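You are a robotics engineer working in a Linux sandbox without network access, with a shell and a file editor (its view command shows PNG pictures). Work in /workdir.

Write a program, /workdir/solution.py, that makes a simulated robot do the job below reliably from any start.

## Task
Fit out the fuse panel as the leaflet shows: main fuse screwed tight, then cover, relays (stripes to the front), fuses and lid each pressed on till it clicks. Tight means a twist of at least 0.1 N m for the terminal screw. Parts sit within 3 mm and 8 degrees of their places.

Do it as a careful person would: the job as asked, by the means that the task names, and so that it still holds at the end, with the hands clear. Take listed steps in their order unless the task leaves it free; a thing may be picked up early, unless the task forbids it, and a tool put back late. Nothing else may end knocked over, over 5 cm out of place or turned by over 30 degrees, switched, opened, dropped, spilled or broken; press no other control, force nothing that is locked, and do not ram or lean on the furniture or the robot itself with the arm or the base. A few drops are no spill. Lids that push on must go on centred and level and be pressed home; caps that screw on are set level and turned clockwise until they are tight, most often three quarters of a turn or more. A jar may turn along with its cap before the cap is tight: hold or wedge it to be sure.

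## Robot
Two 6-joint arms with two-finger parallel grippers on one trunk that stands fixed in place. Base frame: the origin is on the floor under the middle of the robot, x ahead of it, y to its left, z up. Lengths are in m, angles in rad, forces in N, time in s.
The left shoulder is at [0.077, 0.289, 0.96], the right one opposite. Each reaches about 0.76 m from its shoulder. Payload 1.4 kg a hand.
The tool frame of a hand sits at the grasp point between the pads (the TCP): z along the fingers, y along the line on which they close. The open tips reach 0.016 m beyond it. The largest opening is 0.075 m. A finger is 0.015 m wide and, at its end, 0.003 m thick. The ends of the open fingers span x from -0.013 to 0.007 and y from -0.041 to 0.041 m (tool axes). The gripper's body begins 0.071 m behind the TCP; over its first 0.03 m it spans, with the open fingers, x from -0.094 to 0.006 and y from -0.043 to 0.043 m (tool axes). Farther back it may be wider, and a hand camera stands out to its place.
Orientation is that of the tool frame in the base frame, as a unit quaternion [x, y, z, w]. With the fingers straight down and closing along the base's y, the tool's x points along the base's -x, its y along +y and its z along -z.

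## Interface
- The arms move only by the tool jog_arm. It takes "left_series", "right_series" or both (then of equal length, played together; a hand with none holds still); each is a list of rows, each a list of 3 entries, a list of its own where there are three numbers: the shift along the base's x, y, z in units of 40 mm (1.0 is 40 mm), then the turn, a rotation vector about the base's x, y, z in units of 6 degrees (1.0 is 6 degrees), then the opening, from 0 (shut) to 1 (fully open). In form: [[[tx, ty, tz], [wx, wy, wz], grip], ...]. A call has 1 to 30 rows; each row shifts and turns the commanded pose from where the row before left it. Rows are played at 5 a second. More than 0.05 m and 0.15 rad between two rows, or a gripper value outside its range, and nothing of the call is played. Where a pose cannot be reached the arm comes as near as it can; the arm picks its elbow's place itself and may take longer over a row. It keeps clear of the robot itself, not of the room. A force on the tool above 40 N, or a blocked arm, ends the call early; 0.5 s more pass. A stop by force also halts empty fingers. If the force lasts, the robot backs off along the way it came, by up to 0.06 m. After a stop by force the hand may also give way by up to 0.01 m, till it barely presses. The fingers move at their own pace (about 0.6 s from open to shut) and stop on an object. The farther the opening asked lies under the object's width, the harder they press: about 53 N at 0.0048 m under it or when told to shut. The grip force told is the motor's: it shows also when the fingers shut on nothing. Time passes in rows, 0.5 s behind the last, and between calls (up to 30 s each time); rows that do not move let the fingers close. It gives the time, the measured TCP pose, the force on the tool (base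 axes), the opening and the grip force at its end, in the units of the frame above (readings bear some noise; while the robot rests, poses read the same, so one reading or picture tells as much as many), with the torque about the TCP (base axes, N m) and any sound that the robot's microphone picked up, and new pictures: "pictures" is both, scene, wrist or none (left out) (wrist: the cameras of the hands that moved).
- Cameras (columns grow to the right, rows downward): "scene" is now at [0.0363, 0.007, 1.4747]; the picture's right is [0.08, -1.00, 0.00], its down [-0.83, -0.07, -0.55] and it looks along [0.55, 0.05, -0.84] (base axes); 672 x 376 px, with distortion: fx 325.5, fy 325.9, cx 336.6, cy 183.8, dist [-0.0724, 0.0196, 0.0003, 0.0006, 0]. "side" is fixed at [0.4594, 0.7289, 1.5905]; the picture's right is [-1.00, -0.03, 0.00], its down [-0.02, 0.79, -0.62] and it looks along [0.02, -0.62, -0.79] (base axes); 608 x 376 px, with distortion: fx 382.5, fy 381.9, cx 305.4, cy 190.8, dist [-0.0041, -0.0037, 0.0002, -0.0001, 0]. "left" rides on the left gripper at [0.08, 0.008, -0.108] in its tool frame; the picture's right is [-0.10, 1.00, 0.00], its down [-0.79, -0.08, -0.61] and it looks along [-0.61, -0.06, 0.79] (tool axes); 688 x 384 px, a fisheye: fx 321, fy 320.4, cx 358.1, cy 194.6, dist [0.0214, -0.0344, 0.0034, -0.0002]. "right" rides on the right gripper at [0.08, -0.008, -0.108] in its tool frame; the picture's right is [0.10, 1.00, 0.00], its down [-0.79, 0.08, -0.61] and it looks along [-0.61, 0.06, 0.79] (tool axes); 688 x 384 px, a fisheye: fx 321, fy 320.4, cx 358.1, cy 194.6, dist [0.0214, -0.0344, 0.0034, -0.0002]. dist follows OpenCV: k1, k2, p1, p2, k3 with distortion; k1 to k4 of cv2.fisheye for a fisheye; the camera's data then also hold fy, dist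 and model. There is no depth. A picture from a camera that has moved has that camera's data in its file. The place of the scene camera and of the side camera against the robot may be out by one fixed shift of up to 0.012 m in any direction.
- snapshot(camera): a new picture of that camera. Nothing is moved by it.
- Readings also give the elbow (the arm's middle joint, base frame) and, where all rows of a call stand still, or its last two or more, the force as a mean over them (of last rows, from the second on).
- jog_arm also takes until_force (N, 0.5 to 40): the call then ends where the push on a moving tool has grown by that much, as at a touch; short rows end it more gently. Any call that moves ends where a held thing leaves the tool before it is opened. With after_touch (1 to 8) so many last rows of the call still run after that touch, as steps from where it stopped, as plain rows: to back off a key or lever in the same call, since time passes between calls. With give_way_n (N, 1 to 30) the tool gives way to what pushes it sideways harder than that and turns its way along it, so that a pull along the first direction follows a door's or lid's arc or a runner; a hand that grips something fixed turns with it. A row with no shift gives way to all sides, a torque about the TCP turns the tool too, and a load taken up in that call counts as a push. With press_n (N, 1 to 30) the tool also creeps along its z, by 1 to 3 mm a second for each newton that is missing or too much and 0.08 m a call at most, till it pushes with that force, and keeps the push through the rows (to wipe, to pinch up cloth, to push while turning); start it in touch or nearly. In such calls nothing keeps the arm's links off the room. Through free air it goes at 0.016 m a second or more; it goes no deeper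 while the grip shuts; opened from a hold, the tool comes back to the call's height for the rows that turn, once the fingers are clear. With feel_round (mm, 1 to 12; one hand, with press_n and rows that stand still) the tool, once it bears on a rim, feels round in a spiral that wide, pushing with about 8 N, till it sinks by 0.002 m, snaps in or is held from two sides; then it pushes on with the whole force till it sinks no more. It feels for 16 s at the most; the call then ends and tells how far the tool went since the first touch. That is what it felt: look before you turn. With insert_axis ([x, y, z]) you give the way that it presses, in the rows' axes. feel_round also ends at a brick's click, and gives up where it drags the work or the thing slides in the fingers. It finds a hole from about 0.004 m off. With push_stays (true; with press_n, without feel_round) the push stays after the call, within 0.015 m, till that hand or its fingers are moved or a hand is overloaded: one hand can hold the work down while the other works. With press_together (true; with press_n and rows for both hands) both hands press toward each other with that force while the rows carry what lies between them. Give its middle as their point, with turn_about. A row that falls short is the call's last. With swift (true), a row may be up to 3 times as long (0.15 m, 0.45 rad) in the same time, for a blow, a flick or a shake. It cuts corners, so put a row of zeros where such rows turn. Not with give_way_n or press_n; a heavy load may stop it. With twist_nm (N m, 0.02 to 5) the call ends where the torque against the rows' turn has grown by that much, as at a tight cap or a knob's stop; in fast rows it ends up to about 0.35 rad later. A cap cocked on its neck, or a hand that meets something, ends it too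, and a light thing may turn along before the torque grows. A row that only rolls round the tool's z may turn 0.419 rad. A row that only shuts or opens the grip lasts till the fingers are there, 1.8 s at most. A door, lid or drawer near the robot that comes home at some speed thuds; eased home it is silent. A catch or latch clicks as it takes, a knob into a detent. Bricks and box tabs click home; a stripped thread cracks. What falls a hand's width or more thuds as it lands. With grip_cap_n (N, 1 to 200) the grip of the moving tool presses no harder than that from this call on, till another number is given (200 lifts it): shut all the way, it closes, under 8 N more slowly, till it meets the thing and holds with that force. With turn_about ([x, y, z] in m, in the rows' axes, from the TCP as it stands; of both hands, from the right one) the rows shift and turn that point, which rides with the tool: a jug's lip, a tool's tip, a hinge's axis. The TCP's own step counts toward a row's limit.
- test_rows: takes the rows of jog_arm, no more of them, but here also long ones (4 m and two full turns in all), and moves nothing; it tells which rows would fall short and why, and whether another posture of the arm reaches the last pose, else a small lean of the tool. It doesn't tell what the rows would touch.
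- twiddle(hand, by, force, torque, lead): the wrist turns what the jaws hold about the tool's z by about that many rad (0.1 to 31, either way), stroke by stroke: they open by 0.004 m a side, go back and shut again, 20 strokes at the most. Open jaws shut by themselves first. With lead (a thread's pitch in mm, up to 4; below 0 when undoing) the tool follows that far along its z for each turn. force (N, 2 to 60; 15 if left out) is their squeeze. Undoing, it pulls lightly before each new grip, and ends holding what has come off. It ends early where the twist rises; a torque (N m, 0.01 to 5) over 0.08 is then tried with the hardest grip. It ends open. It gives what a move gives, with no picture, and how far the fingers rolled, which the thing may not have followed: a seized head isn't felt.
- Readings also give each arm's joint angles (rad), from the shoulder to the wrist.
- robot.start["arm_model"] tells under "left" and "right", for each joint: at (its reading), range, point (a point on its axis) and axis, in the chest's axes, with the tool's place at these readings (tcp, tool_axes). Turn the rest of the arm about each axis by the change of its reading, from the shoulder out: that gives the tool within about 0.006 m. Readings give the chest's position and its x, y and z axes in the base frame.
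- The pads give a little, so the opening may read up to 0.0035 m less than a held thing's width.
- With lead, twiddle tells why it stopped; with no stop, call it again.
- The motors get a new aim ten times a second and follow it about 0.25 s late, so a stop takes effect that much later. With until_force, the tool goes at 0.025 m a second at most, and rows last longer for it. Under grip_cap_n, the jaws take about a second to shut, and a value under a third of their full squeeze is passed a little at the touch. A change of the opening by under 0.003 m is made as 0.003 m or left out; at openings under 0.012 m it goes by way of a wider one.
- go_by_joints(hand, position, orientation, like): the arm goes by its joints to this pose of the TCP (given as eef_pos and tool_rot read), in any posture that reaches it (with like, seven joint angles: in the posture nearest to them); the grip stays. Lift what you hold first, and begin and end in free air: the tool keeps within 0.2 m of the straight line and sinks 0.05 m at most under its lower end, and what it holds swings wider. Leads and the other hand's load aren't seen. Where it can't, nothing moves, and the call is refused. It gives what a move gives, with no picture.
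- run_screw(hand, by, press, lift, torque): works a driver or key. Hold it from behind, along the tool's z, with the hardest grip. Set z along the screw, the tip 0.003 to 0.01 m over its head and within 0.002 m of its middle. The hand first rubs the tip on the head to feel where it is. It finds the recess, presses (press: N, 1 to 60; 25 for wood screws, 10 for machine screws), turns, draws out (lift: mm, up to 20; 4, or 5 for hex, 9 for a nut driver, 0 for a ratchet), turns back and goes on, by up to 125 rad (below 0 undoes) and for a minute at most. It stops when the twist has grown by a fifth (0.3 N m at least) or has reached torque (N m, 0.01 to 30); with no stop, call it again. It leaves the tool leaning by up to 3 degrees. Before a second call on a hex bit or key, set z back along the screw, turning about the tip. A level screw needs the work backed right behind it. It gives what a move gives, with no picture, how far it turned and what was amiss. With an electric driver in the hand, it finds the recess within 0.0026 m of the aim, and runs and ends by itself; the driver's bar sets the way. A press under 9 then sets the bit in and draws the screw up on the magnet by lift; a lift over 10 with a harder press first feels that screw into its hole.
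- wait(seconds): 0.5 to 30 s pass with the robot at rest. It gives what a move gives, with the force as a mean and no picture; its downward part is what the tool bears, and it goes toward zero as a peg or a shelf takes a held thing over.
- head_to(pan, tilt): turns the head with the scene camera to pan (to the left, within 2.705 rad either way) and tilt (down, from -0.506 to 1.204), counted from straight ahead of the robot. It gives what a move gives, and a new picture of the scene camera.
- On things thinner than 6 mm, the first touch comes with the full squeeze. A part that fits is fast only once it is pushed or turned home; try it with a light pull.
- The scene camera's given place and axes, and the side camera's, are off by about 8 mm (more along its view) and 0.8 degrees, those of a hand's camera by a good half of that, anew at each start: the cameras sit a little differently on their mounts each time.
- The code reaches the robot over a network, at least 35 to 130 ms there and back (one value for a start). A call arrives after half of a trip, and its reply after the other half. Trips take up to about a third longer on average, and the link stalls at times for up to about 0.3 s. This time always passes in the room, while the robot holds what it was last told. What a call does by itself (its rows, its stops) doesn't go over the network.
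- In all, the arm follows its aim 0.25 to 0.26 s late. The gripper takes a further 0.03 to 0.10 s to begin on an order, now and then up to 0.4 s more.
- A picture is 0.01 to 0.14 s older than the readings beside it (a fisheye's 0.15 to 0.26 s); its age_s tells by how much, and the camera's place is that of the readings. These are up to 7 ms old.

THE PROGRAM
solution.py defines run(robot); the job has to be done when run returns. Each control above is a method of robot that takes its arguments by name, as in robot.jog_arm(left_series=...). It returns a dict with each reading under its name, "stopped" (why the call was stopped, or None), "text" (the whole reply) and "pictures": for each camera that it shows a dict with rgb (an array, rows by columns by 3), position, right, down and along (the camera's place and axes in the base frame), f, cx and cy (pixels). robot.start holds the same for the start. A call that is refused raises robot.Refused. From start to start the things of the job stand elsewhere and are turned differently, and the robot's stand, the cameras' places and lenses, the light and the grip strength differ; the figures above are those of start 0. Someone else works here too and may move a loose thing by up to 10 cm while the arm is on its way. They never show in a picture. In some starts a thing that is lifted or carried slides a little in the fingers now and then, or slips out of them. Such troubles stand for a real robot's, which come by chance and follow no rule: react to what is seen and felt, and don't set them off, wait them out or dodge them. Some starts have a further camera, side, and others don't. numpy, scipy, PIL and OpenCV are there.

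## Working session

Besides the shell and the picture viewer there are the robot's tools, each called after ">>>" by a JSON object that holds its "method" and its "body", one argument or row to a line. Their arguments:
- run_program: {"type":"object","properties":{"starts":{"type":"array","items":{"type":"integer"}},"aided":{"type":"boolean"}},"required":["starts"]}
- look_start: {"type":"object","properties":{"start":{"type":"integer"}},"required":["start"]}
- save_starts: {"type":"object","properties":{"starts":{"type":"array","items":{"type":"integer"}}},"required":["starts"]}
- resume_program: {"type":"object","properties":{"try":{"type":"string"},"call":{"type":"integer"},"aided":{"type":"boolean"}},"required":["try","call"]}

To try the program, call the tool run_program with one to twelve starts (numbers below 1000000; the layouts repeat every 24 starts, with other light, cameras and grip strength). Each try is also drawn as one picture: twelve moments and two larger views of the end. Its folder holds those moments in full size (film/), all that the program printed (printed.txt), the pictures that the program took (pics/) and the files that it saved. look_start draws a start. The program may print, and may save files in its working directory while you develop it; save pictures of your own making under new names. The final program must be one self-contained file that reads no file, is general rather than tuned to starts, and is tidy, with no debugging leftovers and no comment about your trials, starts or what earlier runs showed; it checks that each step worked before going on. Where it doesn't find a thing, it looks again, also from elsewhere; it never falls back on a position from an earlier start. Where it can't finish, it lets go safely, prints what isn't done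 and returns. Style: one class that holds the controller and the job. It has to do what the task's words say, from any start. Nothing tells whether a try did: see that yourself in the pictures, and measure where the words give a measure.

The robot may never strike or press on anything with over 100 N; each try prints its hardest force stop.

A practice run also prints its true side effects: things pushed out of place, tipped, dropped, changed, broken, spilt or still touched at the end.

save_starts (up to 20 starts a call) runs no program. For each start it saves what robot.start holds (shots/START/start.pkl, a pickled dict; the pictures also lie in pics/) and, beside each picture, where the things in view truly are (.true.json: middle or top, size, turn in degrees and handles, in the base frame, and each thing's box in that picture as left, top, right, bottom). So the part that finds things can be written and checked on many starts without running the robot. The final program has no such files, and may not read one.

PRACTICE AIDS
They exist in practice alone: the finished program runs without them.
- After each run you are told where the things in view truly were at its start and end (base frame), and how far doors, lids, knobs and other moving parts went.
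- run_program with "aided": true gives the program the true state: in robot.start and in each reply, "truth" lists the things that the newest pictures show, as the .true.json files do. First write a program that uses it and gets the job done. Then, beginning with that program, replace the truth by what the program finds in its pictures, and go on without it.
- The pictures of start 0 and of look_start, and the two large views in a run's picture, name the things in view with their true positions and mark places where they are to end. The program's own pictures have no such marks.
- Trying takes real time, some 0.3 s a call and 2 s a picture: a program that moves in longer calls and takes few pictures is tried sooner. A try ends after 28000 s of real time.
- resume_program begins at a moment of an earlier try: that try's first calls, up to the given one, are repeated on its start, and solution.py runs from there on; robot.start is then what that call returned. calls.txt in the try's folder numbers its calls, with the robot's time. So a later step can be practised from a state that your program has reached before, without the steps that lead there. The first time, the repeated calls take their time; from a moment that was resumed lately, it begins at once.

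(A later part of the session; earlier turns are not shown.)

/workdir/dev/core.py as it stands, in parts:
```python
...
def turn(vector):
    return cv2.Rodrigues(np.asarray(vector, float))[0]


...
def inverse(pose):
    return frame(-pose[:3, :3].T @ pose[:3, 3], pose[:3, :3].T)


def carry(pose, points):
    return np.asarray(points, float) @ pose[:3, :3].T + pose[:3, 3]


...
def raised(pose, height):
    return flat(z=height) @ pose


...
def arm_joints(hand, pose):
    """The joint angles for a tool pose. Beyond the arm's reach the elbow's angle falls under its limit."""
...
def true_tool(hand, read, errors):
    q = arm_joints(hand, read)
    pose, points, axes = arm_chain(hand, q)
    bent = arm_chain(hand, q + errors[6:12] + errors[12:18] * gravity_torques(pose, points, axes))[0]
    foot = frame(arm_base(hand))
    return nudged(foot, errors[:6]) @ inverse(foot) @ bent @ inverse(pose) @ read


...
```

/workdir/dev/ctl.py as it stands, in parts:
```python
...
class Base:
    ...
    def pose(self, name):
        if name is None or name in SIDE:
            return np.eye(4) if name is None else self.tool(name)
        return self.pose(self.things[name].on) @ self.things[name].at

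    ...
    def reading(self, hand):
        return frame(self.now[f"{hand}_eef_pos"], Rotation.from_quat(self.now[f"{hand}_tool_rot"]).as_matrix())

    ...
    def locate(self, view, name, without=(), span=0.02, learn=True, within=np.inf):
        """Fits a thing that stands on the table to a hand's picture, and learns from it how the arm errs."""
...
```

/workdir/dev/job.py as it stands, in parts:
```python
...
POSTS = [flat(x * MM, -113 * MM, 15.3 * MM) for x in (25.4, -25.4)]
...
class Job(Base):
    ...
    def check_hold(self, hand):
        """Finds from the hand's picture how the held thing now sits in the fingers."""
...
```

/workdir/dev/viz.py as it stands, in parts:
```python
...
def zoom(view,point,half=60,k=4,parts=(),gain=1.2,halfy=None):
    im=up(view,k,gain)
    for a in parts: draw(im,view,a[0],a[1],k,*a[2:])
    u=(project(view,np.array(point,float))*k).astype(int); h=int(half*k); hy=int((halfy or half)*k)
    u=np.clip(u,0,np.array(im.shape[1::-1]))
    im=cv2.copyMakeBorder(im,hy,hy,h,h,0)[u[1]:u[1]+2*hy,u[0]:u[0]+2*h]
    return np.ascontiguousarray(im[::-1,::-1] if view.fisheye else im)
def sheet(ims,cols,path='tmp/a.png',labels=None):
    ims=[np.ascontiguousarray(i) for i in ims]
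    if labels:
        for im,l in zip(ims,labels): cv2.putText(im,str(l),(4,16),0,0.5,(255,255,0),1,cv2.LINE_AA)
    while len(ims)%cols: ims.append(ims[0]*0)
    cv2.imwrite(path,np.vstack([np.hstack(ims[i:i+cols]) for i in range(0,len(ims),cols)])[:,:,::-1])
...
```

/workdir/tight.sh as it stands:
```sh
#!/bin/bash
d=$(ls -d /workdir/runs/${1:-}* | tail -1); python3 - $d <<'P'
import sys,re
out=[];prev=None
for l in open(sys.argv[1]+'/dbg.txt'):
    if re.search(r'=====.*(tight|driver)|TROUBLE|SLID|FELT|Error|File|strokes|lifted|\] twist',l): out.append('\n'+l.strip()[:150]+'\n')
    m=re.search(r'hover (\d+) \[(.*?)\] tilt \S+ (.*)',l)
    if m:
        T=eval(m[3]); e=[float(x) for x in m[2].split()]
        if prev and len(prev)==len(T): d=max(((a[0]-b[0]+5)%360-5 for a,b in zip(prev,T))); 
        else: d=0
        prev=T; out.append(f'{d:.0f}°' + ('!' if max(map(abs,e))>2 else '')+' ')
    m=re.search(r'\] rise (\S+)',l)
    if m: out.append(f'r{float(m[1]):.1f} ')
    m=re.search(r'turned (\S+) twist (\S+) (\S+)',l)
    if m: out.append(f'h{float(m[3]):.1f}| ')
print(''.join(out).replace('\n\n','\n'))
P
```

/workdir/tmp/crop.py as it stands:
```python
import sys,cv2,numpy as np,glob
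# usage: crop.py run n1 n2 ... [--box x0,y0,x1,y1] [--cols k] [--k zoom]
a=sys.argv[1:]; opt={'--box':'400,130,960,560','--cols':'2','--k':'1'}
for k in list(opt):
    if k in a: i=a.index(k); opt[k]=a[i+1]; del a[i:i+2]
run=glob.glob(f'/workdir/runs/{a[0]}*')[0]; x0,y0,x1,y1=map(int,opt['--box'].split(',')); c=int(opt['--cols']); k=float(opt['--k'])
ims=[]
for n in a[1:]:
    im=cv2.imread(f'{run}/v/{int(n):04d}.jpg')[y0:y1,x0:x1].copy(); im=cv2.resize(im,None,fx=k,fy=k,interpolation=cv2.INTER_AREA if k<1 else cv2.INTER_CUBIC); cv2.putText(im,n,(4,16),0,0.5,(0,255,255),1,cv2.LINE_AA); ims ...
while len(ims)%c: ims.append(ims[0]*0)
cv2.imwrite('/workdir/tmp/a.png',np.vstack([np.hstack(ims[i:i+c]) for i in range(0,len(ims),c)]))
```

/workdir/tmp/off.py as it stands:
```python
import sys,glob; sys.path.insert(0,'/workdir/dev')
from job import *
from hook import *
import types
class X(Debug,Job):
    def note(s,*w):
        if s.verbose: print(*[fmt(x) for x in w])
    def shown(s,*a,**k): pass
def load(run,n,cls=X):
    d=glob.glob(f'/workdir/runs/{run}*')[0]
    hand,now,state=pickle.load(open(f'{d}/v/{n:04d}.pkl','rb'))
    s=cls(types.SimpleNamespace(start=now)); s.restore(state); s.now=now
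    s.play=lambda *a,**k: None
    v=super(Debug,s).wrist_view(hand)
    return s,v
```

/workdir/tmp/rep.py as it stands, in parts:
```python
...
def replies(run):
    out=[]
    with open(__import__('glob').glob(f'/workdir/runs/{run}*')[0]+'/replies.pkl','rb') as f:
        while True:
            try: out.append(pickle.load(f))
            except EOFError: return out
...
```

View /workdir/runs/053_start51/film.png

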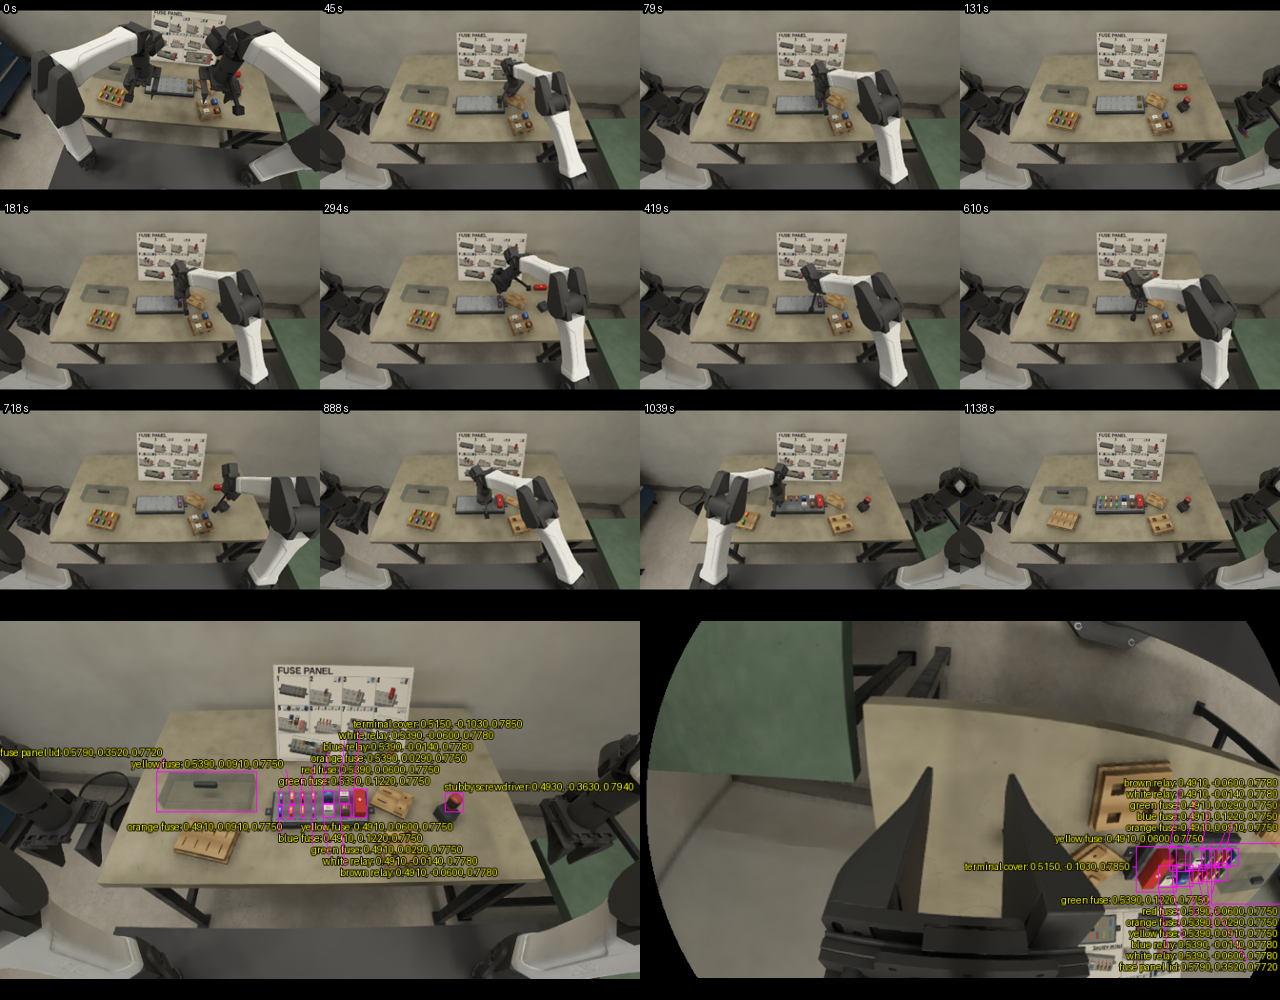

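```bash
cd /workdir && python tmp/crop.py 053_start51 12 14 16 17 21 22 68 70 74 --cols 3 --k 0.75 --box 400,270,1000,768; grep -n "fit main\|locate tray" runs/053_start51/dbg.txt | head -5
```

```text
31:[12] locate tray 0.48 132 [-10.05  -9.72  -1.62] [-0.01  0.07  3.67]
33:[12] fit main fuse 0.40 73 [-0.92  0.24 -0.01 -0.01 -0.20 -0.86]
34:[12] fit main fuse 0.28 51 [ 3.51 15.85  0.57 -0.02  0.12  0.85]
35:[12] fit main fuse 0.25 45 [ 4.35 14.35  0.54 -0.05  0.57  8.48]
36:[12] fit main fuse 0.31 57 [  3.08  15.91   0.63  -0.04   0.24 -11.35]
```

View /workdir/tmp/a.png

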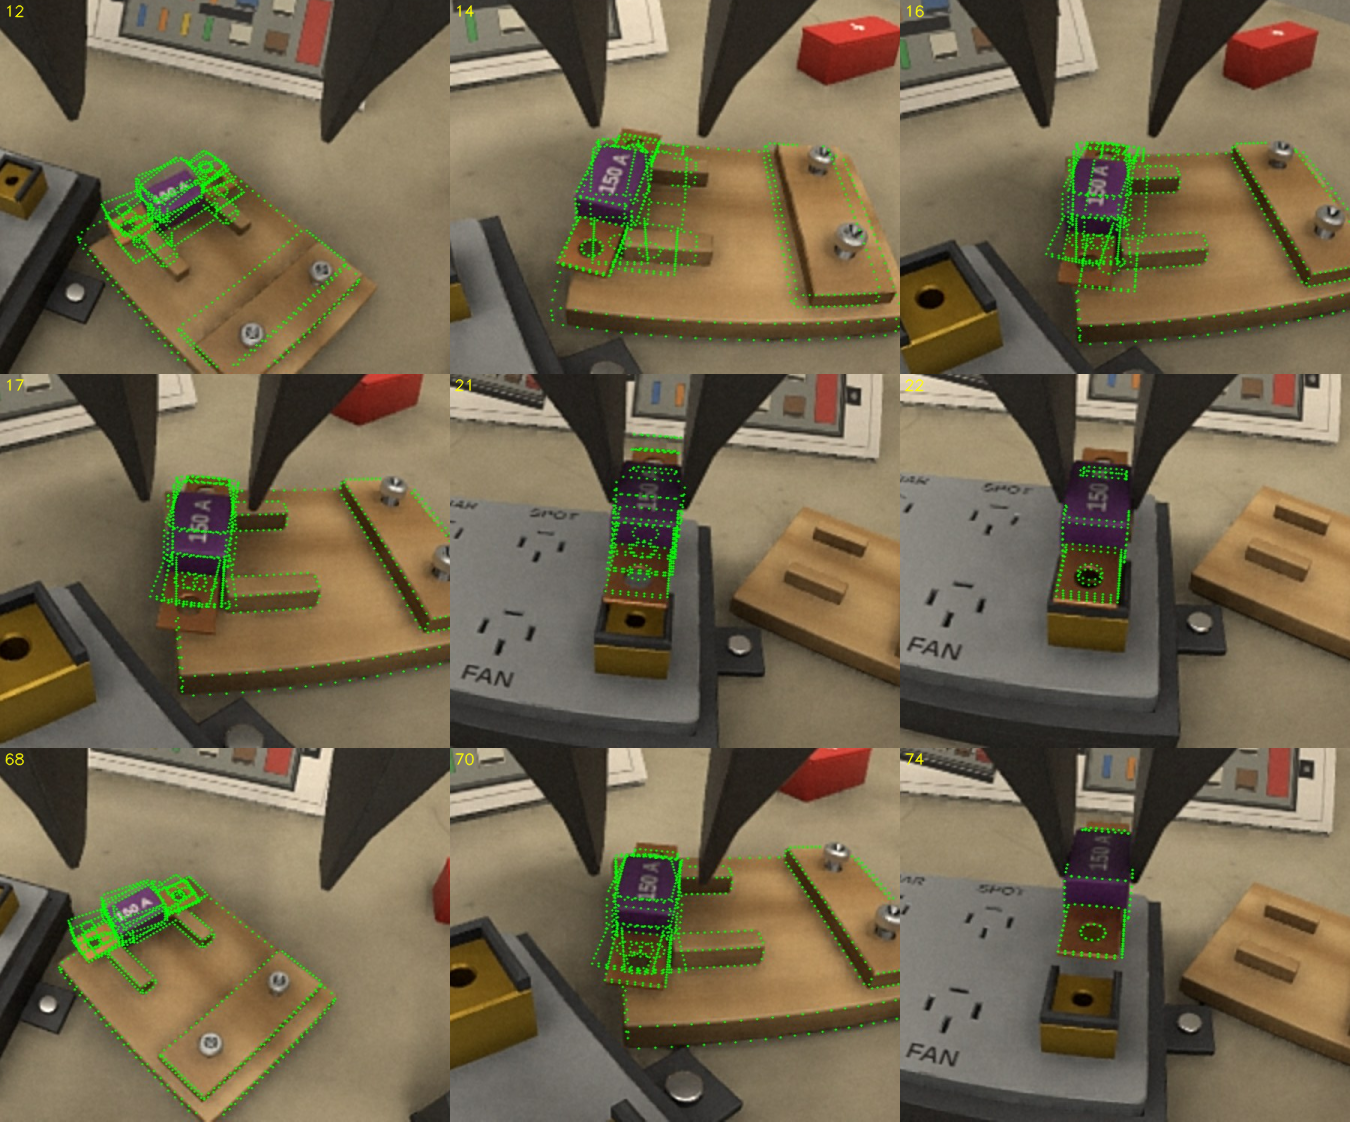

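```bash
cd /workdir/tmp && cat > q.py <<'E'
from off import *
L=pickle.load(open('layouts.pkl','rb'))
for n in range(24):
    T=L[n]['truth']; m=[t for t in T if t['name']=='main fuse'][0]; S=[t for t in T if t['name']=='terminal screw']
    o=''
    if S:
        yaw=(S[0]['yaw']+90)*DEG; R=turn((0,0,yaw))[:2,:2]
        o=[np.round((np.array(m['centre'][:2])-t['centre'][:2])@R*1e3,1) for t in S], m['yaw']-S[0]['yaw']
    print(n,m['centre'][2],m['tilt'],m['foot_top_z'],o)
E
python q.py; cd ..; ./tight.sh | cut -c1-900; awk -F'[][]' '$2>=476' runs/053_start51/dbg.txt | grep -vE "shift|travel room" | cut -c1-250 | head -50
```

```text
0 0.763 0 [0.756, 0.771] 
1 0.763 0 [0.756, 0.771] ([array([22.00, 58.00]), array([-22.00,  58.10])], 0.0)
2 0.763 0 [0.756, 0.771] 
3 0.761 8 [0.749, 0.773] 
4 0.763 0 [0.756, 0.771] 
5 0.763 0 [0.756, 0.771] 
6 0.763 0 [0.756, 0.771] ([array([22.40, 57.80]), array([-22.00,  58.00])], 0.0)
7 0.763 0 [0.756, 0.771] 
8 0.763 0 [0.756, 0.771] ([array([22.80, 57.90]), array([-21.80,  58.30])], 0.0)
9 0.763 0 [0.756, 0.771] ([array([22.00, 58.20]), array([-22.10,  57.90])], 0.0)
10 0.763 0 [0.756, 0.771] 
11 0.763 0 [0.756, 0.771] ([array([22.20, 58.00]), array([-22.10,  57.60])], 0.0)
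12 0.763 0 [0.756, 0.771] 
13 0.763 0 [0.756, 0.771] 
14 0.763 0 [0.756, 0.771] ([array([22.40, 57.90]), array([-21.50,  57.80])], 0.0)
15 0.763 0 [0.756, 0.771] ([array([21.00, 58.20]), array([-23.10,  57.90])], 0.0)
16 0.763 0 [0.756, 0.771] ([array([-21.20,  58.00])], 0.0)
17 0.763 0 [0.756, 0.771] 
18 0.763 0 [0.756, 0.771] 
19 0.763 0 [0.756, 0.771] 
20 0.763 0 [0.756, 0.771] 
21 0.763 0 [0.756, 0.771] ([array([21.50, 57.80]), array([-22.40,  57.90])], 0.0)
22 0.763 0 [0.756, 0.771] 
23 0.763 0 [0.756, 0.771] ([array([22.30, 57.90]), array([-21.70,  58.40])], 0.0)

[21] SLID [-0.15  0.27 -7.78] [ 0.02 -0.00 -0.04]
[37] TROUBLE laying the main fuse the main fuse does not go into its place
[55] TROUBLE laying the main fuse the main fuse does not go into its place
r4.8 r4.8 
[108] ===== 4 tightening screw 0 230.90 cpu 40.03
[114] strokes 128.00 from 70.74
0°! 0°! 0°! r5.4 h-5.2| 0°! 0° r5.6 h-0.2| 0° 0°! 0° r4.6 h-0.8| 0°! 0°! 0°! r5.0 h-7.5| 0°! 0°! 0° r3.8 h-1.6| 0° r3.6 h-2.9| 0° r3.6 h-2.8| 0° r3.2 h-2.6| 0° r3.2 h-2.2| 0° r3.0 h-2.6| 0° r2.8 h-2.5| 0° r2.6 h-2.5| 0° r2.2 h-1.9| 0° r2.2 h-2.7| 0° r2.2 h-2.4| 0° r2.0 h-2.2| 0° r1.8 h-2.7| 0° r2.0 h-2.8| 0° r2.4 h-2.2| 0° r1.8 h-3.1| 0° r1.8 h-2.7| 0° r1.8 h-2.9| 0° r1.8 h-3.1| 0° r1.8 h-2.7| 0° r1.6 h-2.1| 
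[180] twist 0.0107 -0.0033 []
[181] twist -0.0089 -0.0031 []
[182] twist -0.0202 -0.0031 []
[183] twist 0.0200 -0.0033 []
0°! 0°! 0° r1.6 h-2.9| 0° r1.6 h-3.6| 0° r1.4 h-2.6| 
[192] twist 0.0055 -0.0035 []
[193] twist 0.0479 -0.0033 []
[194] twist -0.0115 -0.0037 []
[195] twist -0.0091 -0.0033 []
[196] TROUBLE tightening screw 0 the screw 0 does not get tight
[196] strokes 128.00 from 70.74
0° r1.4 h-3.1| 0° r1.4 h-2.3| 
[205] twist 0.0898 -0.0034 []
[206] twist 0.13 -0.0033 []
[207] twist 0.0968 -0.0035 []
[208] twist 0.12 -0.0035 []
[209] twist 0.15 -0.0036 []
[210] twist 0.27 -0.0034 []
[211] lifted []
[211] ===== 5 tightening screw 1 535.40 cpu 77.77
[211] strokes 128.00 from 73.06
0° r4.8 h-3.4| 0° r4.4 h-2.7| 0° r4.2 h-3.4| 0° r3.8 h-2.6| 0° r3.6 h-2.7| 0° r3.4 h-2.6| 0° r3.4 h-1.8| 0° r3.2 h-2.2| 0° r3.0 h-2.4| 0° r2.4 h-2.0| 0° r2.4 h-2.2| 0° r2.8 h-2.1| 0° r2.8 h-3.0| 0° r2.0 h-3.0| 0° r1.6 h-2.4| 0° r1.8 h-3.1| 0° r1.6 h-3.1| 0° r1.8 h-3.1| 0° r1.6 h-3.2| 0° r1.6 h-3.8| 0° r1.2 h-3.6| 0° r1.4 h-3.7| 0° r1.4 h-3.5| 0° r1.2 h-3.8| 
[264] lifted []
[264] ===== 6 putting the screwdriver back 713.20 cpu 90.09
[484] TROUBLE the lid the lid has left the fingers
[486] TROUBLE the lid the lid is lost
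[487] TROUBLE the lid the lid is lost
File "solution.py", line 24, in run
File "/workdir/dev/job.py", line 739, in run
File "solution.py", line 18, in attempt
File "/workdir/dev/job.py", line 719, in attempt
File "solution.py", line 10, in recover

[476] ===== 20 the lid 1117.20 cpu 147.15
[476] CHECKPOINT s20 call 476 t 1117.20 real 3553.90
[477] locate lid 0.69 235 [ 5.26  1.44 -1.43] [ 0.06  0.21 -0.42]
[477] pick lid left tilt 25.00 heading -6.42 margin 0.78
[478] locate lid 0.72 218 [-0.04  1.12 -1.18] [0.10 0.16 0.15]
[479] locate lid 0.68 214 [ 0.09  0.13 -1.10] [0.01 0.16 0.10]
[481] shut t 1126.90 tip [ 72.22 337.92  26.17] F [-1.09 -0.12  1.07] M [-0.06 -0.10 -0.08] open 69.60 56.40
[481] hold lid [-0.02 -0.70 -1.70] [ 0.11 -0.04  0.19]
[483]    << jog_arm 1130.90 stopped in row 4 (left hand): the held thing left the tool; the commanded pose is now the measured one stopped in row 4 (left hand): the held thing left the tool; the commanded pose is now the measured one
[484] TROUBLE the lid the lid has left the fingers 
[486] survey stand [ 0.49 -0.37] -94.71 0.85
[486] survey fuse rack [0.41 0.31] -13.03 0.93
[486] survey relay rack [ 0.38 -0.21] 12.04 0.96
[486] survey tray [ 0.56 -0.19] -31.47 0.81
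[486] survey lid [0.50 0.29] -6.02 0.81
[486] TROUBLE the lid the lid is lost 
[487] survey stand [ 0.49 -0.37] -94.71 0.86
[487] survey fuse rack [0.41 0.31] -13.03 0.94
[487] survey relay rack [ 0.38 -0.21] 12.04 0.96
[487] survey tray [ 0.56 -0.19] -31.47 0.79
[487] survey lid [0.50 0.29] -6.02 0.80
[487] TROUBLE the lid the lid is lost 
[487] Traceback (most recent call last):
[487] CHECKPOINT end call 487 t 1138.40 real 3602.08
```

```bash
cd /workdir && awk -F'[][]' '$2>=109 && $2<=141' runs/053_start51/dbg.txt | grep -vE "shift|travel room|locate panel" | cut -c1-150 | awk '/fit driver/{n++; if($4>b){b=$4;l=$0}; next} {if(n)print l" (x"n")"; n=0;b=0; print}'; cat tmp/dz.py; python - <<'E'
import pickle,numpy as np
f=open('/workdir/runs/053_start51/replies.pkl','rb')
while True:
    try: n,k,kw,r=pickle.load(f)
    except EOFError: break
    if n in (482,483,484): print(n,[np.round(np.array(x[0])*40).tolist() for x in kw['left_series']], r['left_eef_pos'], r['left_opening'], r['t'])
E
```

```text
[109] locate stand 0.55 100 [-6.33 -2.75 -0.37] [ 0.05  0.00 18.59]
[109] fit driver 0.75 77 [-1.00 -0.78  0.52 -0.96  1.16 10.90] (x3)
[109] pick driver right tilt 30.00 heading -54.50 margin 0.74
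[110] locate stand 0.79 142 [ 0.15 -1.72  0.27] [ 0.10 -0.04  1.03]
[111] locate stand 0.65 109 [-0.93  0.50  0.44] [ 0.01 -0.08 -0.44]
[113] shut t 252.90 tip [ -20.24 -375.99   34.88] F [-1.61 -0.07  0.38] M [-0.05 -0.03 -0.03] open 33.10 56.10
[113] hold driver [0.98 0.16 0.71] [-0.32 -0.09 -0.10]
[114] strokes 128.00 from 70.74
[115] fit driver 0.74 117 [-1.96  0.43  4.05  0.58 -4.40  0.12] (x1)
[115] off seat [-5.27 -2.77 24.35] [ 0.57 -4.13 -0.13] F [-1.10 -0.40 -1.30] 260.90
[116] fit driver 0.71 114 [-0.14 -0.13  0.32 -0.09 -0.29  0.06] (x1)
[116] off seat [ 0.07 -0.43 10.96] [ 0.13 -0.47  0.11] F [-2.00  0.00 -1.60] 262.60
[117] fit driver 0.73 114 [ 0.13  0.20 -0.31  0.14  0.27  0.03] (x4)
[119] hover 0 [-1.87  2.69  3.96] tilt 25.95 []
[120] fit driver 0.74 120 [-0.10 -0.04  0.11 -0.04 -0.08 -0.05] (x1)
[120] hover 0 [-1.09  2.75  3.36] tilt 25.87 []
[121] fit driver 0.74 118 [ 0.04 -0.00 -0.12  0.02  0.09 -0.04] (x1)
[121] hover 0 [-0.74  2.78  3.41] tilt 25.96 []
[122] rise 5.40 0.95 []
[123] off seat [ 6.15  6.97 -5.16] [  1.23  -0.43 -27.02] F [-1.00 -0.70  1.80] 280.70
[123] turned 98.00 twist -0.0174 -5.16
[124] fit driver 0.76 120 [-4.56 -0.16  0.19 -0.08  4.19 -0.07] (x1)
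[124] hover 1 [0.90 2.46 0.52] tilt 30.15 []
[125] fit driver 0.74 117 [ 0.10  0.04 -0.07  0.02  0.12 -0.00] (x1)
[125] hover 1 [-0.51 -1.89  0.40] tilt 30.27 []
[125] rise 5.60 0.92 []
[126] off seat [ 1.44  0.65 -0.17] [ -0.17  -0.43 -26.58] F [-0.60  0.00 10.10] 289.10
[126] turned 98.00 twist 0.0288 -0.17
[127] fit driver 0.72 115 [-4.73 -0.01  0.55  0.04  3.76  0.05] (x1)
[127] hover 2 [-1.77  1.99  0.98] tilt 34.03 []
[128] fit driver 0.69 112 [ 0.24 -0.02 -0.61 -0.23  0.88 -0.07] (x9)
[128] hover 2 [-2.73 -2.13  1.41] tilt 34.90 []
[129] fit driver 0.73 117 [-0.82 -0.01  0.72  0.19 -0.66  0.10] (x1)
[129] hover 2 [-0.11 -0.67 -1.06] tilt 34.24 []
[129] rise 4.60 0.89 []
[130] off seat [ 3.44 -0.11 -0.81] [ -0.38  -1.37 -27.40] F [-0.80 -1.90  5.20] 299.60
[130] turned 98.00 twist 0.0105 -0.81
[131] fit driver 0.70 113 [-7.37  0.06  1.04  0.10  5.79  0.15] (x9)
[131] hover 3 [ 3.32 -2.05 -5.34] tilt 41.68 []
[132] fit driver 0.70 116 [ 0.19  0.04 -0.30 -0.04  0.65 -0.05] (x1)
[132] hover 3 [ 1.30 -6.47 -2.14] tilt 42.32 []
[133] fit driver 0.73 120 [-0.79  0.06  0.91  0.39 -1.93  0.13] (x9)
[133] hover 3 [ 1.44 -6.01 -2.33] tilt 40.40 []
[134] rise 5.00 0.75 []
[135] off seat [-3.74 -0.04 -7.47] [ -0.39   0.11 -27.44] F [-1.00 -2.40 -0.80] 312.00
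[135] turned 98.00 twist 0.0333 -7.47
[136] fit driver 0.74 123 [-6.18 -0.09  0.22 -0.46  7.77 -0.05] (x1)
[136] hover 4 [-0.08  5.55 -0.63] tilt 48.16 []
[137] fit driver 0.69 124 [-0.05 -0.11 -0.11 -0.23  0.85 -0.08] (x9)
[137] hover 4 [ 0.07  2.49 -0.98] tilt 49.06 []
[138] fit driver 0.71 115 [-0.35  0.23  1.03  0.77 -4.53  0.33] (x1)
[138] hover 4 [-0.92  1.14 -0.33] tilt 44.54 []
[138] rise 3.80 0.90 []
[139] off seat [-1.06  1.19 -1.60] [ -0.47  -0.48 -26.82] F [-2.20 -1.20  7.00] 322.50
[139] turned 98.00 twist 0.0062 -1.60
[140] fit driver 0.73 120 [-0.05 -0.19 -0.84 -0.60  3.52 -0.15] (x1)
[140] hover 5 [ 0.99 -0.49  0.08] tilt 48.05 []
[140] rise 3.60 0.90 []
[141] off seat [-1.05  1.61 -2.90] [ -0.54  -0.52 -26.81] F [-1.30 -1.80  5.60] 329.60
[141] turned 98.00 twist 0.0336 -2.90
from off import *
import sys
ims=[]
for a in sys.argv[1:]:
    run,n=a.split('/'); s,v=load(run,int(n)); s.verbose=False; s.locate(v,'panel',learn=False); P0=s.pose('driver'); s.wrist_view=lambda h:v; s.check_hold(v.hand); P=s.pose('driver'); M=s.things['driver'].model
    ims.append(zoom(v,carry(P0,(0,0,0.045)),60,3.4,[(M,P0,(255,255,0)),(M,P)],halfy=130,gain=1.5))
sheet(ims,min(len(ims),4),'a.png',sys.argv[1:])
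482 [[0.0, 0.0, 7.0], [0.0, 0.0, 7.0]] [0.5788, 0.3482, 0.8201] 0.0696 1127.9
483 [[0.0, 0.0, 25.0], [-0.0, 0.0, 25.0], [0.0, 0.0, 25.0], [3.0, -32.0, -0.0], [1.0, -32.0, -0.0], [-1.0, -32.0, -0.0], [-3.0, -32.0, -0.0], [-5.0, -32.0, -0.0], [-7.0, -32.0, -0.0], [-8.0, -32.0, 0.0], [-10.0, -31.0, 0.0], [-12.0, -30.0, 0.0], [-14.0, -30.0, 0.0], [-15.0, -29.0, 0.0], [0.0, -0.0, -9.0], [0.0, -0.0, -4.0], [0.0, 0.0, 0.0]] [0.5831, 0.32, 0.8967] 0.0 1130.9
484 [[0.0, 0.0, 0.0]] [0.5831, 0.3199, 0.8969] 0.0745 1132.1
```

```bash
cd /workdir/tmp && python dz.py 053/115 053/121 053/124 053/127 053/131 053/136 053/140 053/216; grep hover ../runs/053_start51/dbg.txt | awk '{for(i=1;i<=NF;i++) if($i=="tilt") printf "%s ",$(i+1)}'
```

```text
25.95 25.87 25.96 30.15 30.27 34.03 34.90 34.24 41.68 42.32 40.40 48.16 49.06 44.54 48.05 48.84 50.35 49.34 49.49 49.65 49.89 50.95 51.03 51.51 50.87 51.58 53.31 51.18 52.08 50.99 52.48 51.61 52.00 50.53 51.21 51.46 51.47 51.50 49.65 50.61 49.80 50.07 46.45 46.58 46.33 46.37 46.47 43.42 43.60 46.51 46.82 44.97 44.60 46.96 48.42 47.71 48.29 47.63 48.37 48.77 48.91 48.43 49.32 46.96 49.28 
```

View /workdir/tmp/a.png

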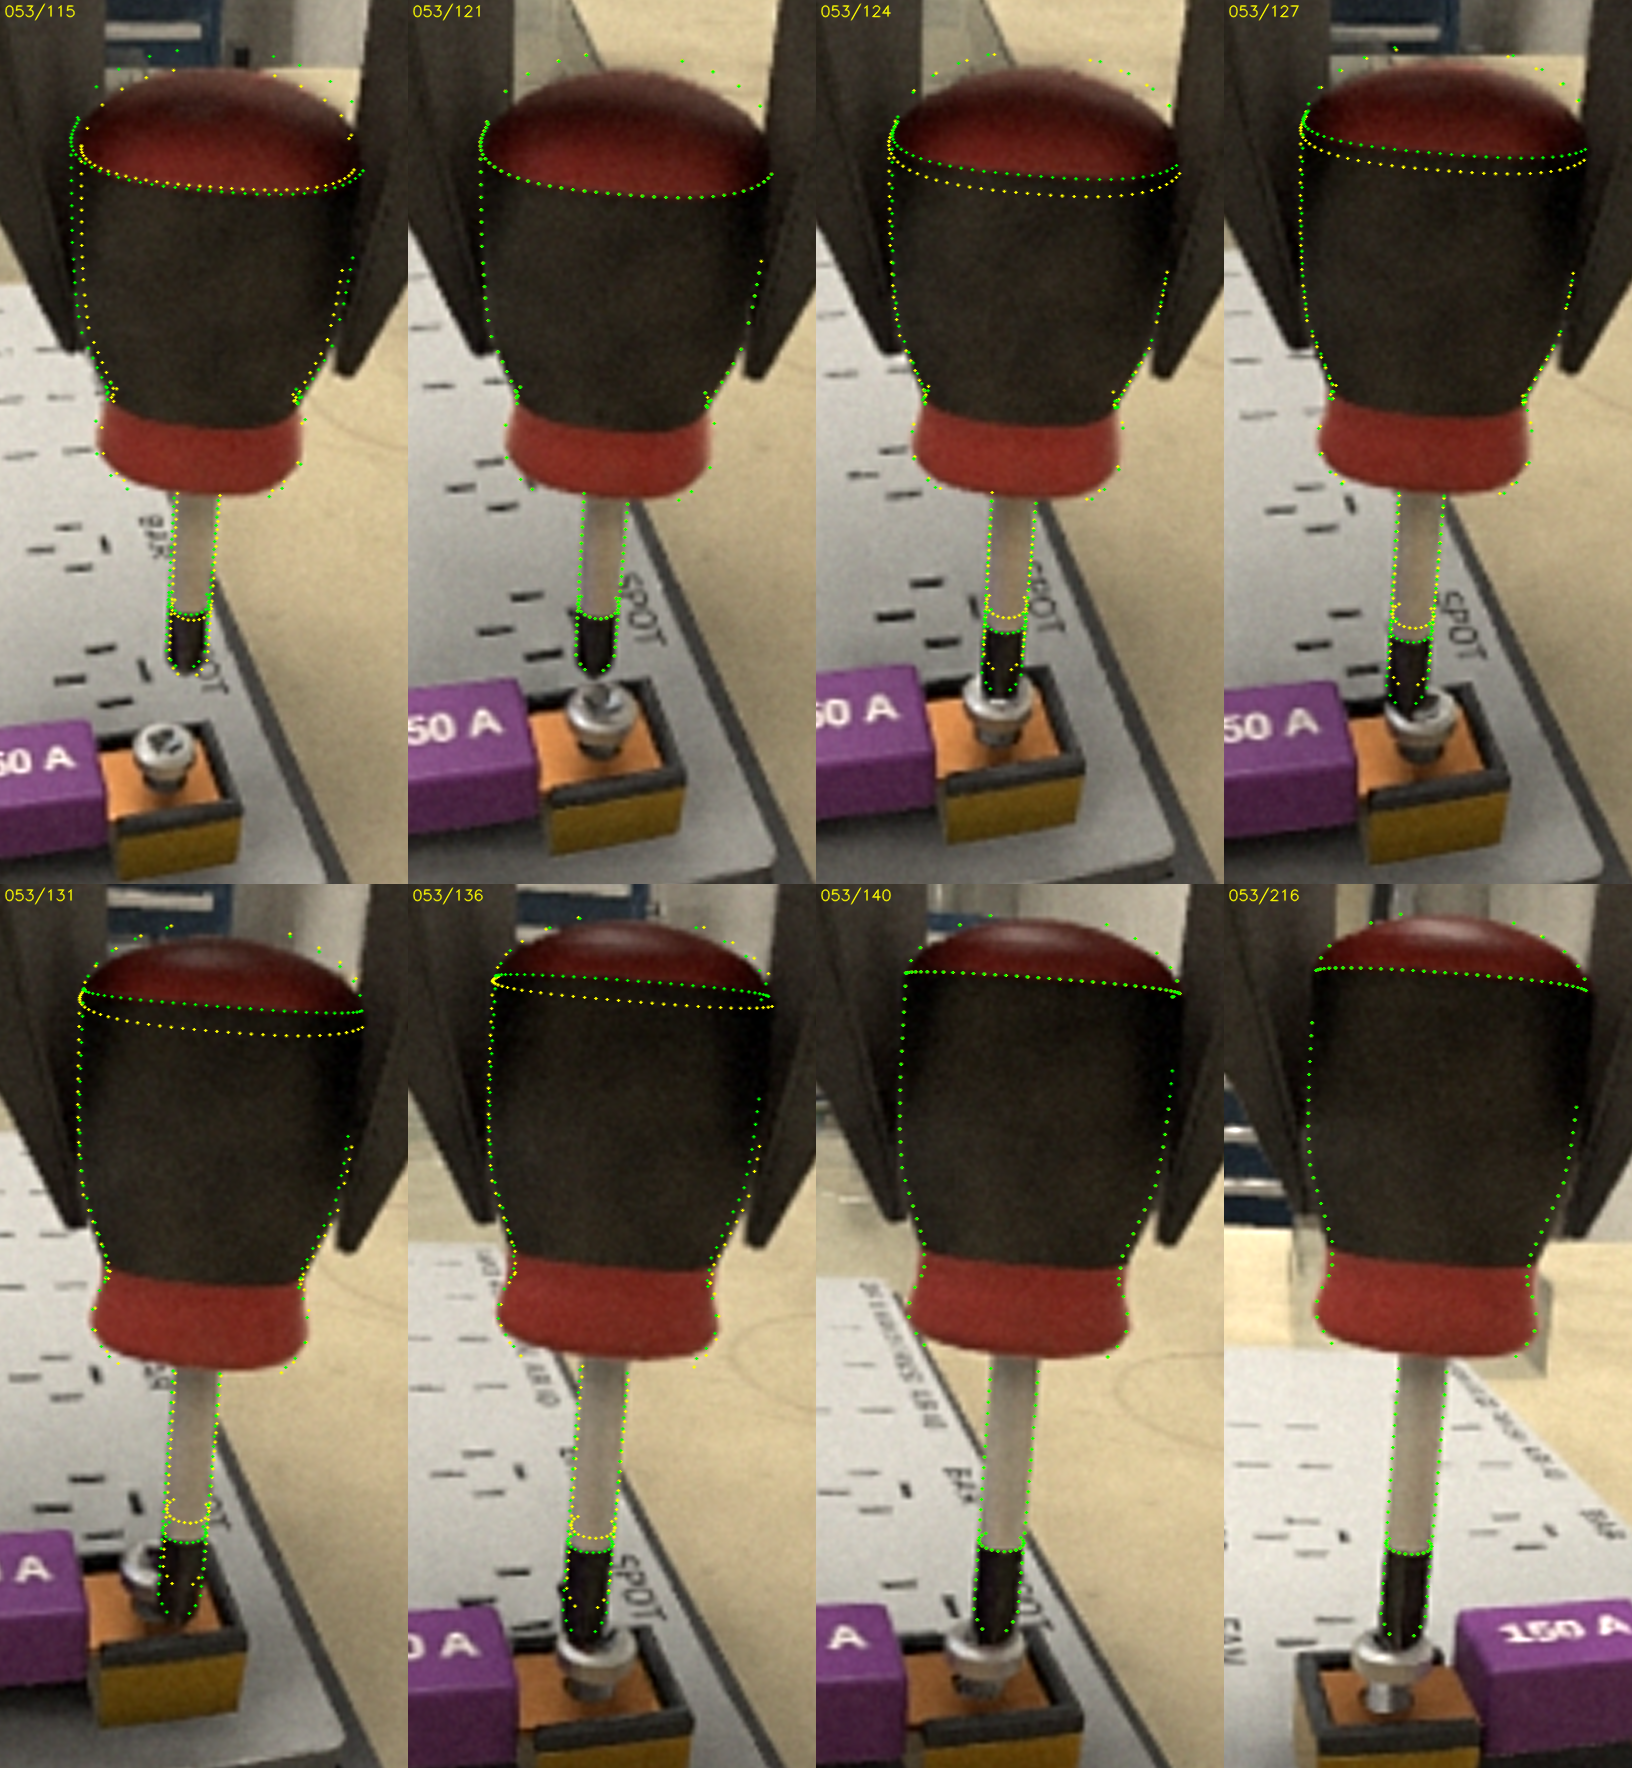

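```bash
cd /workdir && awk -F'[][]' '$2>=115 && $2<=126' runs/053_start51/dbg.txt | grep -vE "travel room|fit driver" | cut -c1-150; cd tmp; cat > q.py <<'E'
from off import *
for n in (115,116,117,118,119,120,121,124,125,127,128,129):
    try: s,v=load('053',n)
    except Exception as e: print(n,'-'); continue
    s.verbose=False; h='right'; at=s.things['driver'].at; P=s.pose('panel')@POSTS[0]
    aim=carry(inverse(P),(s.aim[h]@at)[:3,3])*1e3; rd=carry(inverse(P),(s.reading(h)@at)[:3,3])*1e3
    tt=carry(inverse(P),(true_tool(h,s.reading(h),s.errors[h])@at)[:3,3])*1e3
    s.locate(v,'panel',learn=False); s.wrist_view=lambda h:v; s.check_hold(h)
    print(n,'aim-read',aim-rd,'model',tt,'seen',carry(inverse(P),s.pose('driver')[:3,3])*1e3,'local',(carry(s.local[h],P[:3,3])-P[:3,3])*1e3,'q',arm_joints(h,s.reading(h)),'dq',(arm_joints(h,s.aim[h])-arm_joints(h,s.reading(h)))/DEG)
E
python q.py
```

```text
[115] locate panel 0.87 424 [-1.07  1.90  0.73] [0.12 0.07 0.22]
[115]    shift 1.88
[115] off seat [-5.27 -2.77 24.35] [ 0.57 -4.13 -0.13] F [-1.10 -0.40 -1.30] 260.90
[116] locate panel 0.90 436 [-0.37  1.60  0.52] [0.03 0.01 0.14]
[116]    shift 1.69
[116] off seat [ 0.07 -0.43 10.96] [ 0.13 -0.47  0.11] F [-2.00  0.00 -1.60] 262.60
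[116] locate panel 0.90 436 [-0.30  1.28  0.37] [-0.01 -0.01  0.12]
[116]    shift 1.42
[117] locate panel 0.87 454 [-0.69  1.04  0.77] [-0.01  0.17  0.12]
[117]    shift 1.34
[118] locate panel 0.85 176 [-0.38  0.87  0.40] [0.03 0.08 0.10]
[118]    shift 0.92
[119] locate panel 0.89 424 [ 0.08 -0.50 -0.27] [-0.10  0.05  0.07]
[119]    shift 0.42
[119] hover 0 [-1.87  2.69  3.96] tilt 25.95 []
[120] locate panel 0.92 451 [ 1.01 -1.34 -1.10] [-0.20 -0.08 -0.13]
[120]    shift 1.42
[120] hover 0 [-1.09  2.75  3.36] tilt 25.87 []
[121] locate panel 0.90 437 [ 1.00 -1.86 -1.24] [-0.22 -0.04 -0.18]
[121]    shift 1.87
[121] hover 0 [-0.74  2.78  3.41] tilt 25.96 []
[122] rise 5.40 0.95 []
[123] off seat [ 6.15  6.97 -5.16] [  1.23  -0.43 -27.02] F [-1.00 -0.70  1.80] 280.70
[123] turned 98.00 twist -0.0174 -5.16
[124] locate panel 0.91 442 [ 0.95 -2.05 -1.30] [-0.24 -0.04 -0.14]
[124]    shift 2.00
[124] hover 1 [0.90 2.46 0.52] tilt 30.15 []
[125] locate panel 0.87 441 [ 0.32 -1.25 -1.36] [-0.27 -0.02 -0.07]
[125]    shift 1.19
[125] hover 1 [-0.51 -1.89  0.40] tilt 30.27 []
[125] rise 5.60 0.92 []
[126] off seat [ 1.44  0.65 -0.17] [ -0.17  -0.43 -26.58] F [-0.60  0.00 10.10] 289.10
[126] turned 98.00 twist 0.0288 -0.17
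115 aim-read [-1.41  2.22 -0.44] model [ 1.62 -3.03 30.84] seen [ 0.86 -5.94 34.63] local [ 0.32 -1.18 -0.31] q [ 0.30  0.91  0.90  1.05  1.15 -0.79] dq [ 0.26 -0.75  1.52 -1.13  0.01  0.27]
116 aim-read [-0.29 -0.31  0.10] model [ 0.36  1.24 21.59] seen [ 0.41 -0.11 21.21] local [ 0.06 -1.34 -0.40] q [ 0.34  0.99  0.80  1.11  1.22 -0.77] dq [ 0.06 -0.19  0.31 -0.15  0.18  0.03]
117 aim-read [ 2.49 -0.54  1.44] model [-2.81  1.61 19.21] seen [-2.40  0.74 18.16] local [ 0.41 -1.10 -0.72] q [0.38 0.88 1.02 0.85 1.57 0.08] dq [-0.10  0.16 -0.57  0.13  0.07 -0.15]
118 aim-read [ 0.45 -0.41  0.26] model [ 1.65  0.94 22.17] seen [ 1.69  0.08 22.09] local [ 0.15 -0.91 -0.30] q [0.41 1.03 0.72 1.16 1.92 0.91] dq [-0.00 -0.10  0.14 -0.14  0.13 -0.05]
119 aim-read [ 1.22 -1.22 -3.41] model [-1.62  2.27 15.57] seen [-1.68  2.79 15.13] local [-0.24  0.44  0.09] q [ 0.34  0.98  0.83  1.08  1.23 -0.76] dq [-0.07  0.02  0.71 -0.81  0.17 -0.25]
120 aim-read [ 1.07 -2.06 -4.46] model [-0.38  1.46 14.38] seen [-1.09  2.65 15.17] local [-0.72  1.35  0.68] q [ 0.34  0.96  0.87  1.05  1.22 -0.76] dq [-0.03  0.83 -0.61  0.24  0.36 -0.58]
121 aim-read [ 1.43 -3.21 -6.49] model [-0.11  0.96 14.31] seen [-0.72  2.83 15.00] local [-0.63  1.87  0.80] q [ 0.34  0.98  0.84  1.07  1.22 -0.76] dq [-0.07  0.51  0.43 -0.61  0.53 -0.73]
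124 aim-read [ 0.21 -4.32 -5.62] model [ 1.54  0.47 11.20] seen [-0.44 -1.90 12.18] local [-0.66  2.04  0.81] q [ 0.34  0.98  0.86  1.05  1.22 -0.77] dq [-0.23  0.44  0.36 -0.26  0.41 -0.49]
125 aim-read [ 1.56 -2.33 -5.78] model [-0.35 -2.94 10.94] seen [-0.52 -1.81 11.76] local [-0.17  1.21  0.82] q [ 0.31  0.91  1.00  0.94  1.17 -0.76] dq [-0.16  0.85 -0.33 -0.05  0.09 -0.93]
127 aim-read [ 2.44 -4.24 -6.77] model [-0.91 -0.02 11.42] seen [-3.29 -2.48 12.88] local [-0.89  2.07  0.94] q [ 0.31  0.92  0.98  0.96  1.14 -0.77] dq [ 0.01  0.30  0.83 -1.10  1.09 -0.56]
128 aim-read [ 5.00 -2.69 -7.44] model [-2.41 -2.80 11.46] seen [-2.63 -1.92 12.08] local [-0.32  0.71  1.25] q [ 0.30  0.86  1.11  0.84  1.10 -0.76] dq [ 0.00  0.99 -0.23 -0.79  0.77 -1.08]
129 aim-read [ 4.01 -2.38 -6.05] model [-0.02 -2.65  9.87] seen [-0.39 -1.45 11.00] local [-0.36  1.28  1.10] q [ 0.29  0.86  1.11  0.83  1.08 -0.77] dq [ 0.15  0.49  0.34 -0.98  0.94 -1.15]
```

```bash
cd /workdir && python - <<'E'
import pickle,numpy as np
f=open('/workdir/runs/053_start51/replies.pkl','rb')
while True:
    try: n,k,kw,r=pickle.load(f)
    except EOFError: break
    if 113<n<146 or 211<n<222: print(n,len(kw.get('right_series',[])),r['right_contact_force'],r['right_ft_torque'],r['right_opening'],r['right_finger_force'])
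E
cd tmp; cat > q.py <<'E'
from off import *
ims=[]
for n in (111,116,119,120,121,124,125,129):
    s,v=load('053',n); s.verbose=False
    if n>111: s.locate(v,'panel',learn=False); P=s.pose('panel')@raised(POSTS[0],0.012); ims.append(zoom(v,P[:3,3],30,7,[],halfy=30,gain=1.3))
    else: s.locate(v,'stand',['driver']); P=s.pose('driver'); ims.append(zoom(v,carry(P,(0,0,0.06)),105,2,[(s.things['driver'].model,P)],halfy=105,gain=1.3))
sheet(ims,4,'a.png',[str(n) for n in (111,116,119,120,121,124,125,129)])
E
python q.py
```

```text
114 5 [0.2, 0.9, -1.7] [0.0, -0.01, 0.01] 0.0331 56.4
115 22 [-1.1, -0.4, -1.3] [-0.01, -0.01, 0.01] 0.0331 55.7
116 4 [-2.0, 0.0, -1.6] [0.0, -0.01, -0.01] 0.0331 56.0
117 11 [1.0, 0.0, -1.8] [-0.01, -0.01, 0.0] 0.0331 56.2
118 11 [-0.1, 0.4, -0.8] [-0.03, 0.0, -0.01] 0.0331 55.9
119 11 [1.5, 0.3, 6.0] [-0.09, 0.04, -0.03] 0.0331 56.0
120 5 [-0.6, 0.4, 6.5] [-0.06, 0.04, 0.03] 0.0331 56.0
121 5 [-2.3, -0.8, 7.1] [-0.12, 0.04, -0.02] 0.0331 56.5
122 5 [-2.0, -1.1, 9.5] [-0.08, 0.09, 0.0] 0.0331 56.3
123 11 [-1.0, -0.7, 1.8] [0.05, -0.04, -0.01] 0.0331 55.8
124 11 [1.2, -0.2, 9.2] [-0.11, 0.05, -0.01] 0.0331 55.5
125 5 [-2.9, -0.1, 6.1] [-0.08, 0.06, 0.0] 0.0331 56.0
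126 11 [-0.6, 0.0, 10.1] [0.04, 0.15, 0.03] 0.0331 55.6
127 11 [-3.8, -0.8, 6.5] [-0.09, 0.11, -0.02] 0.0331 56.3
128 5 [-4.6, -0.8, 9.2] [-0.17, 0.17, 0.0] 0.0331 56.1
129 5 [-3.4, -0.8, 6.6] [-0.07, 0.13, -0.02] 0.0331 56.2
130 11 [-0.8, -1.9, 5.2] [-0.03, -0.02, 0.02] 0.0331 55.3
131 11 [0.6, -0.6, 3.4] [-0.09, 0.05, 0.03] 0.0331 56.3
132 5 [-1.2, -2.1, 3.6] [-0.16, 0.07, -0.01] 0.0331 55.9
133 5 [-2.0, -2.4, 3.1] [-0.15, 0.06, 0.01] 0.0331 55.8
134 5 [-3.1, -2.5, 2.6] [-0.25, 0.05, 0.0] 0.0331 56.5
135 11 [-1.0, -2.4, -0.8] [-0.03, -0.13, 0.05] 0.0331 56.2
136 11 [-0.4, 0.5, 0.4] [-0.04, 0.03, 0.0] 0.0331 56.2
137 5 [-1.7, 0.1, -0.4] [-0.02, 0.0, 0.01] 0.0331 56.1
138 5 [-0.5, -0.3, -1.5] [0.0, 0.02, 0.01] 0.0331 55.9
139 11 [-2.2, -1.2, 7.0] [0.02, 0.07, 0.02] 0.0331 55.7
140 11 [-2.0, -0.4, -0.6] [0.01, -0.03, -0.02] 0.0331 56.2
141 11 [-1.3, -1.8, 5.6] [0.02, 0.04, 0.04] 0.0331 56.2
142 11 [-0.3, 0.4, 0.2] [0.0, 0.0, 0.0] 0.0331 56.3
143 11 [-1.1, -1.1, 7.2] [-0.01, 0.02, 0.03] 0.0331 55.4
144 11 [-2.3, 0.0, 0.8] [-0.03, 0.06, -0.03] 0.0331 56.2
145 11 [-0.4, -1.7, 3.3] [-0.05, -0.14, -0.01] 0.0331 56.0
212 17 [-0.4, 0.1, -0.8] [-0.01, 0.02, -0.04] 0.0328 55.7
213 3 [-1.4, 0.3, -0.9] [0.0, -0.04, 0.0] 0.0328 56.1
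214 11 [1.4, 0.6, -1.3] [-0.01, -0.01, 0.06] 0.0328 55.9
215 11 [-1.4, -1.4, -1.4] [0.04, 0.03, 0.02] 0.0328 55.8
216 11 [-0.3, -0.2, -0.2] [-0.01, 0.05, -0.01] 0.0328 55.6
217 11 [-0.4, -2.3, 2.8] [-0.05, -0.05, 0.07] 0.0328 56.5
218 11 [-0.5, 0.5, -0.9] [-0.05, 0.03, -0.01] 0.0328 56.3
219 11 [-0.9, -1.0, 4.2] [-0.04, -0.05, 0.02] 0.0328 56.1
220 11 [-1.6, 0.5, 0.0] [0.02, -0.03, -0.02] 0.0328 56.4
221 11 [-0.9, -1.0, 6.9] [0.02, -0.02, 0.02] 0.0328 55.7
```

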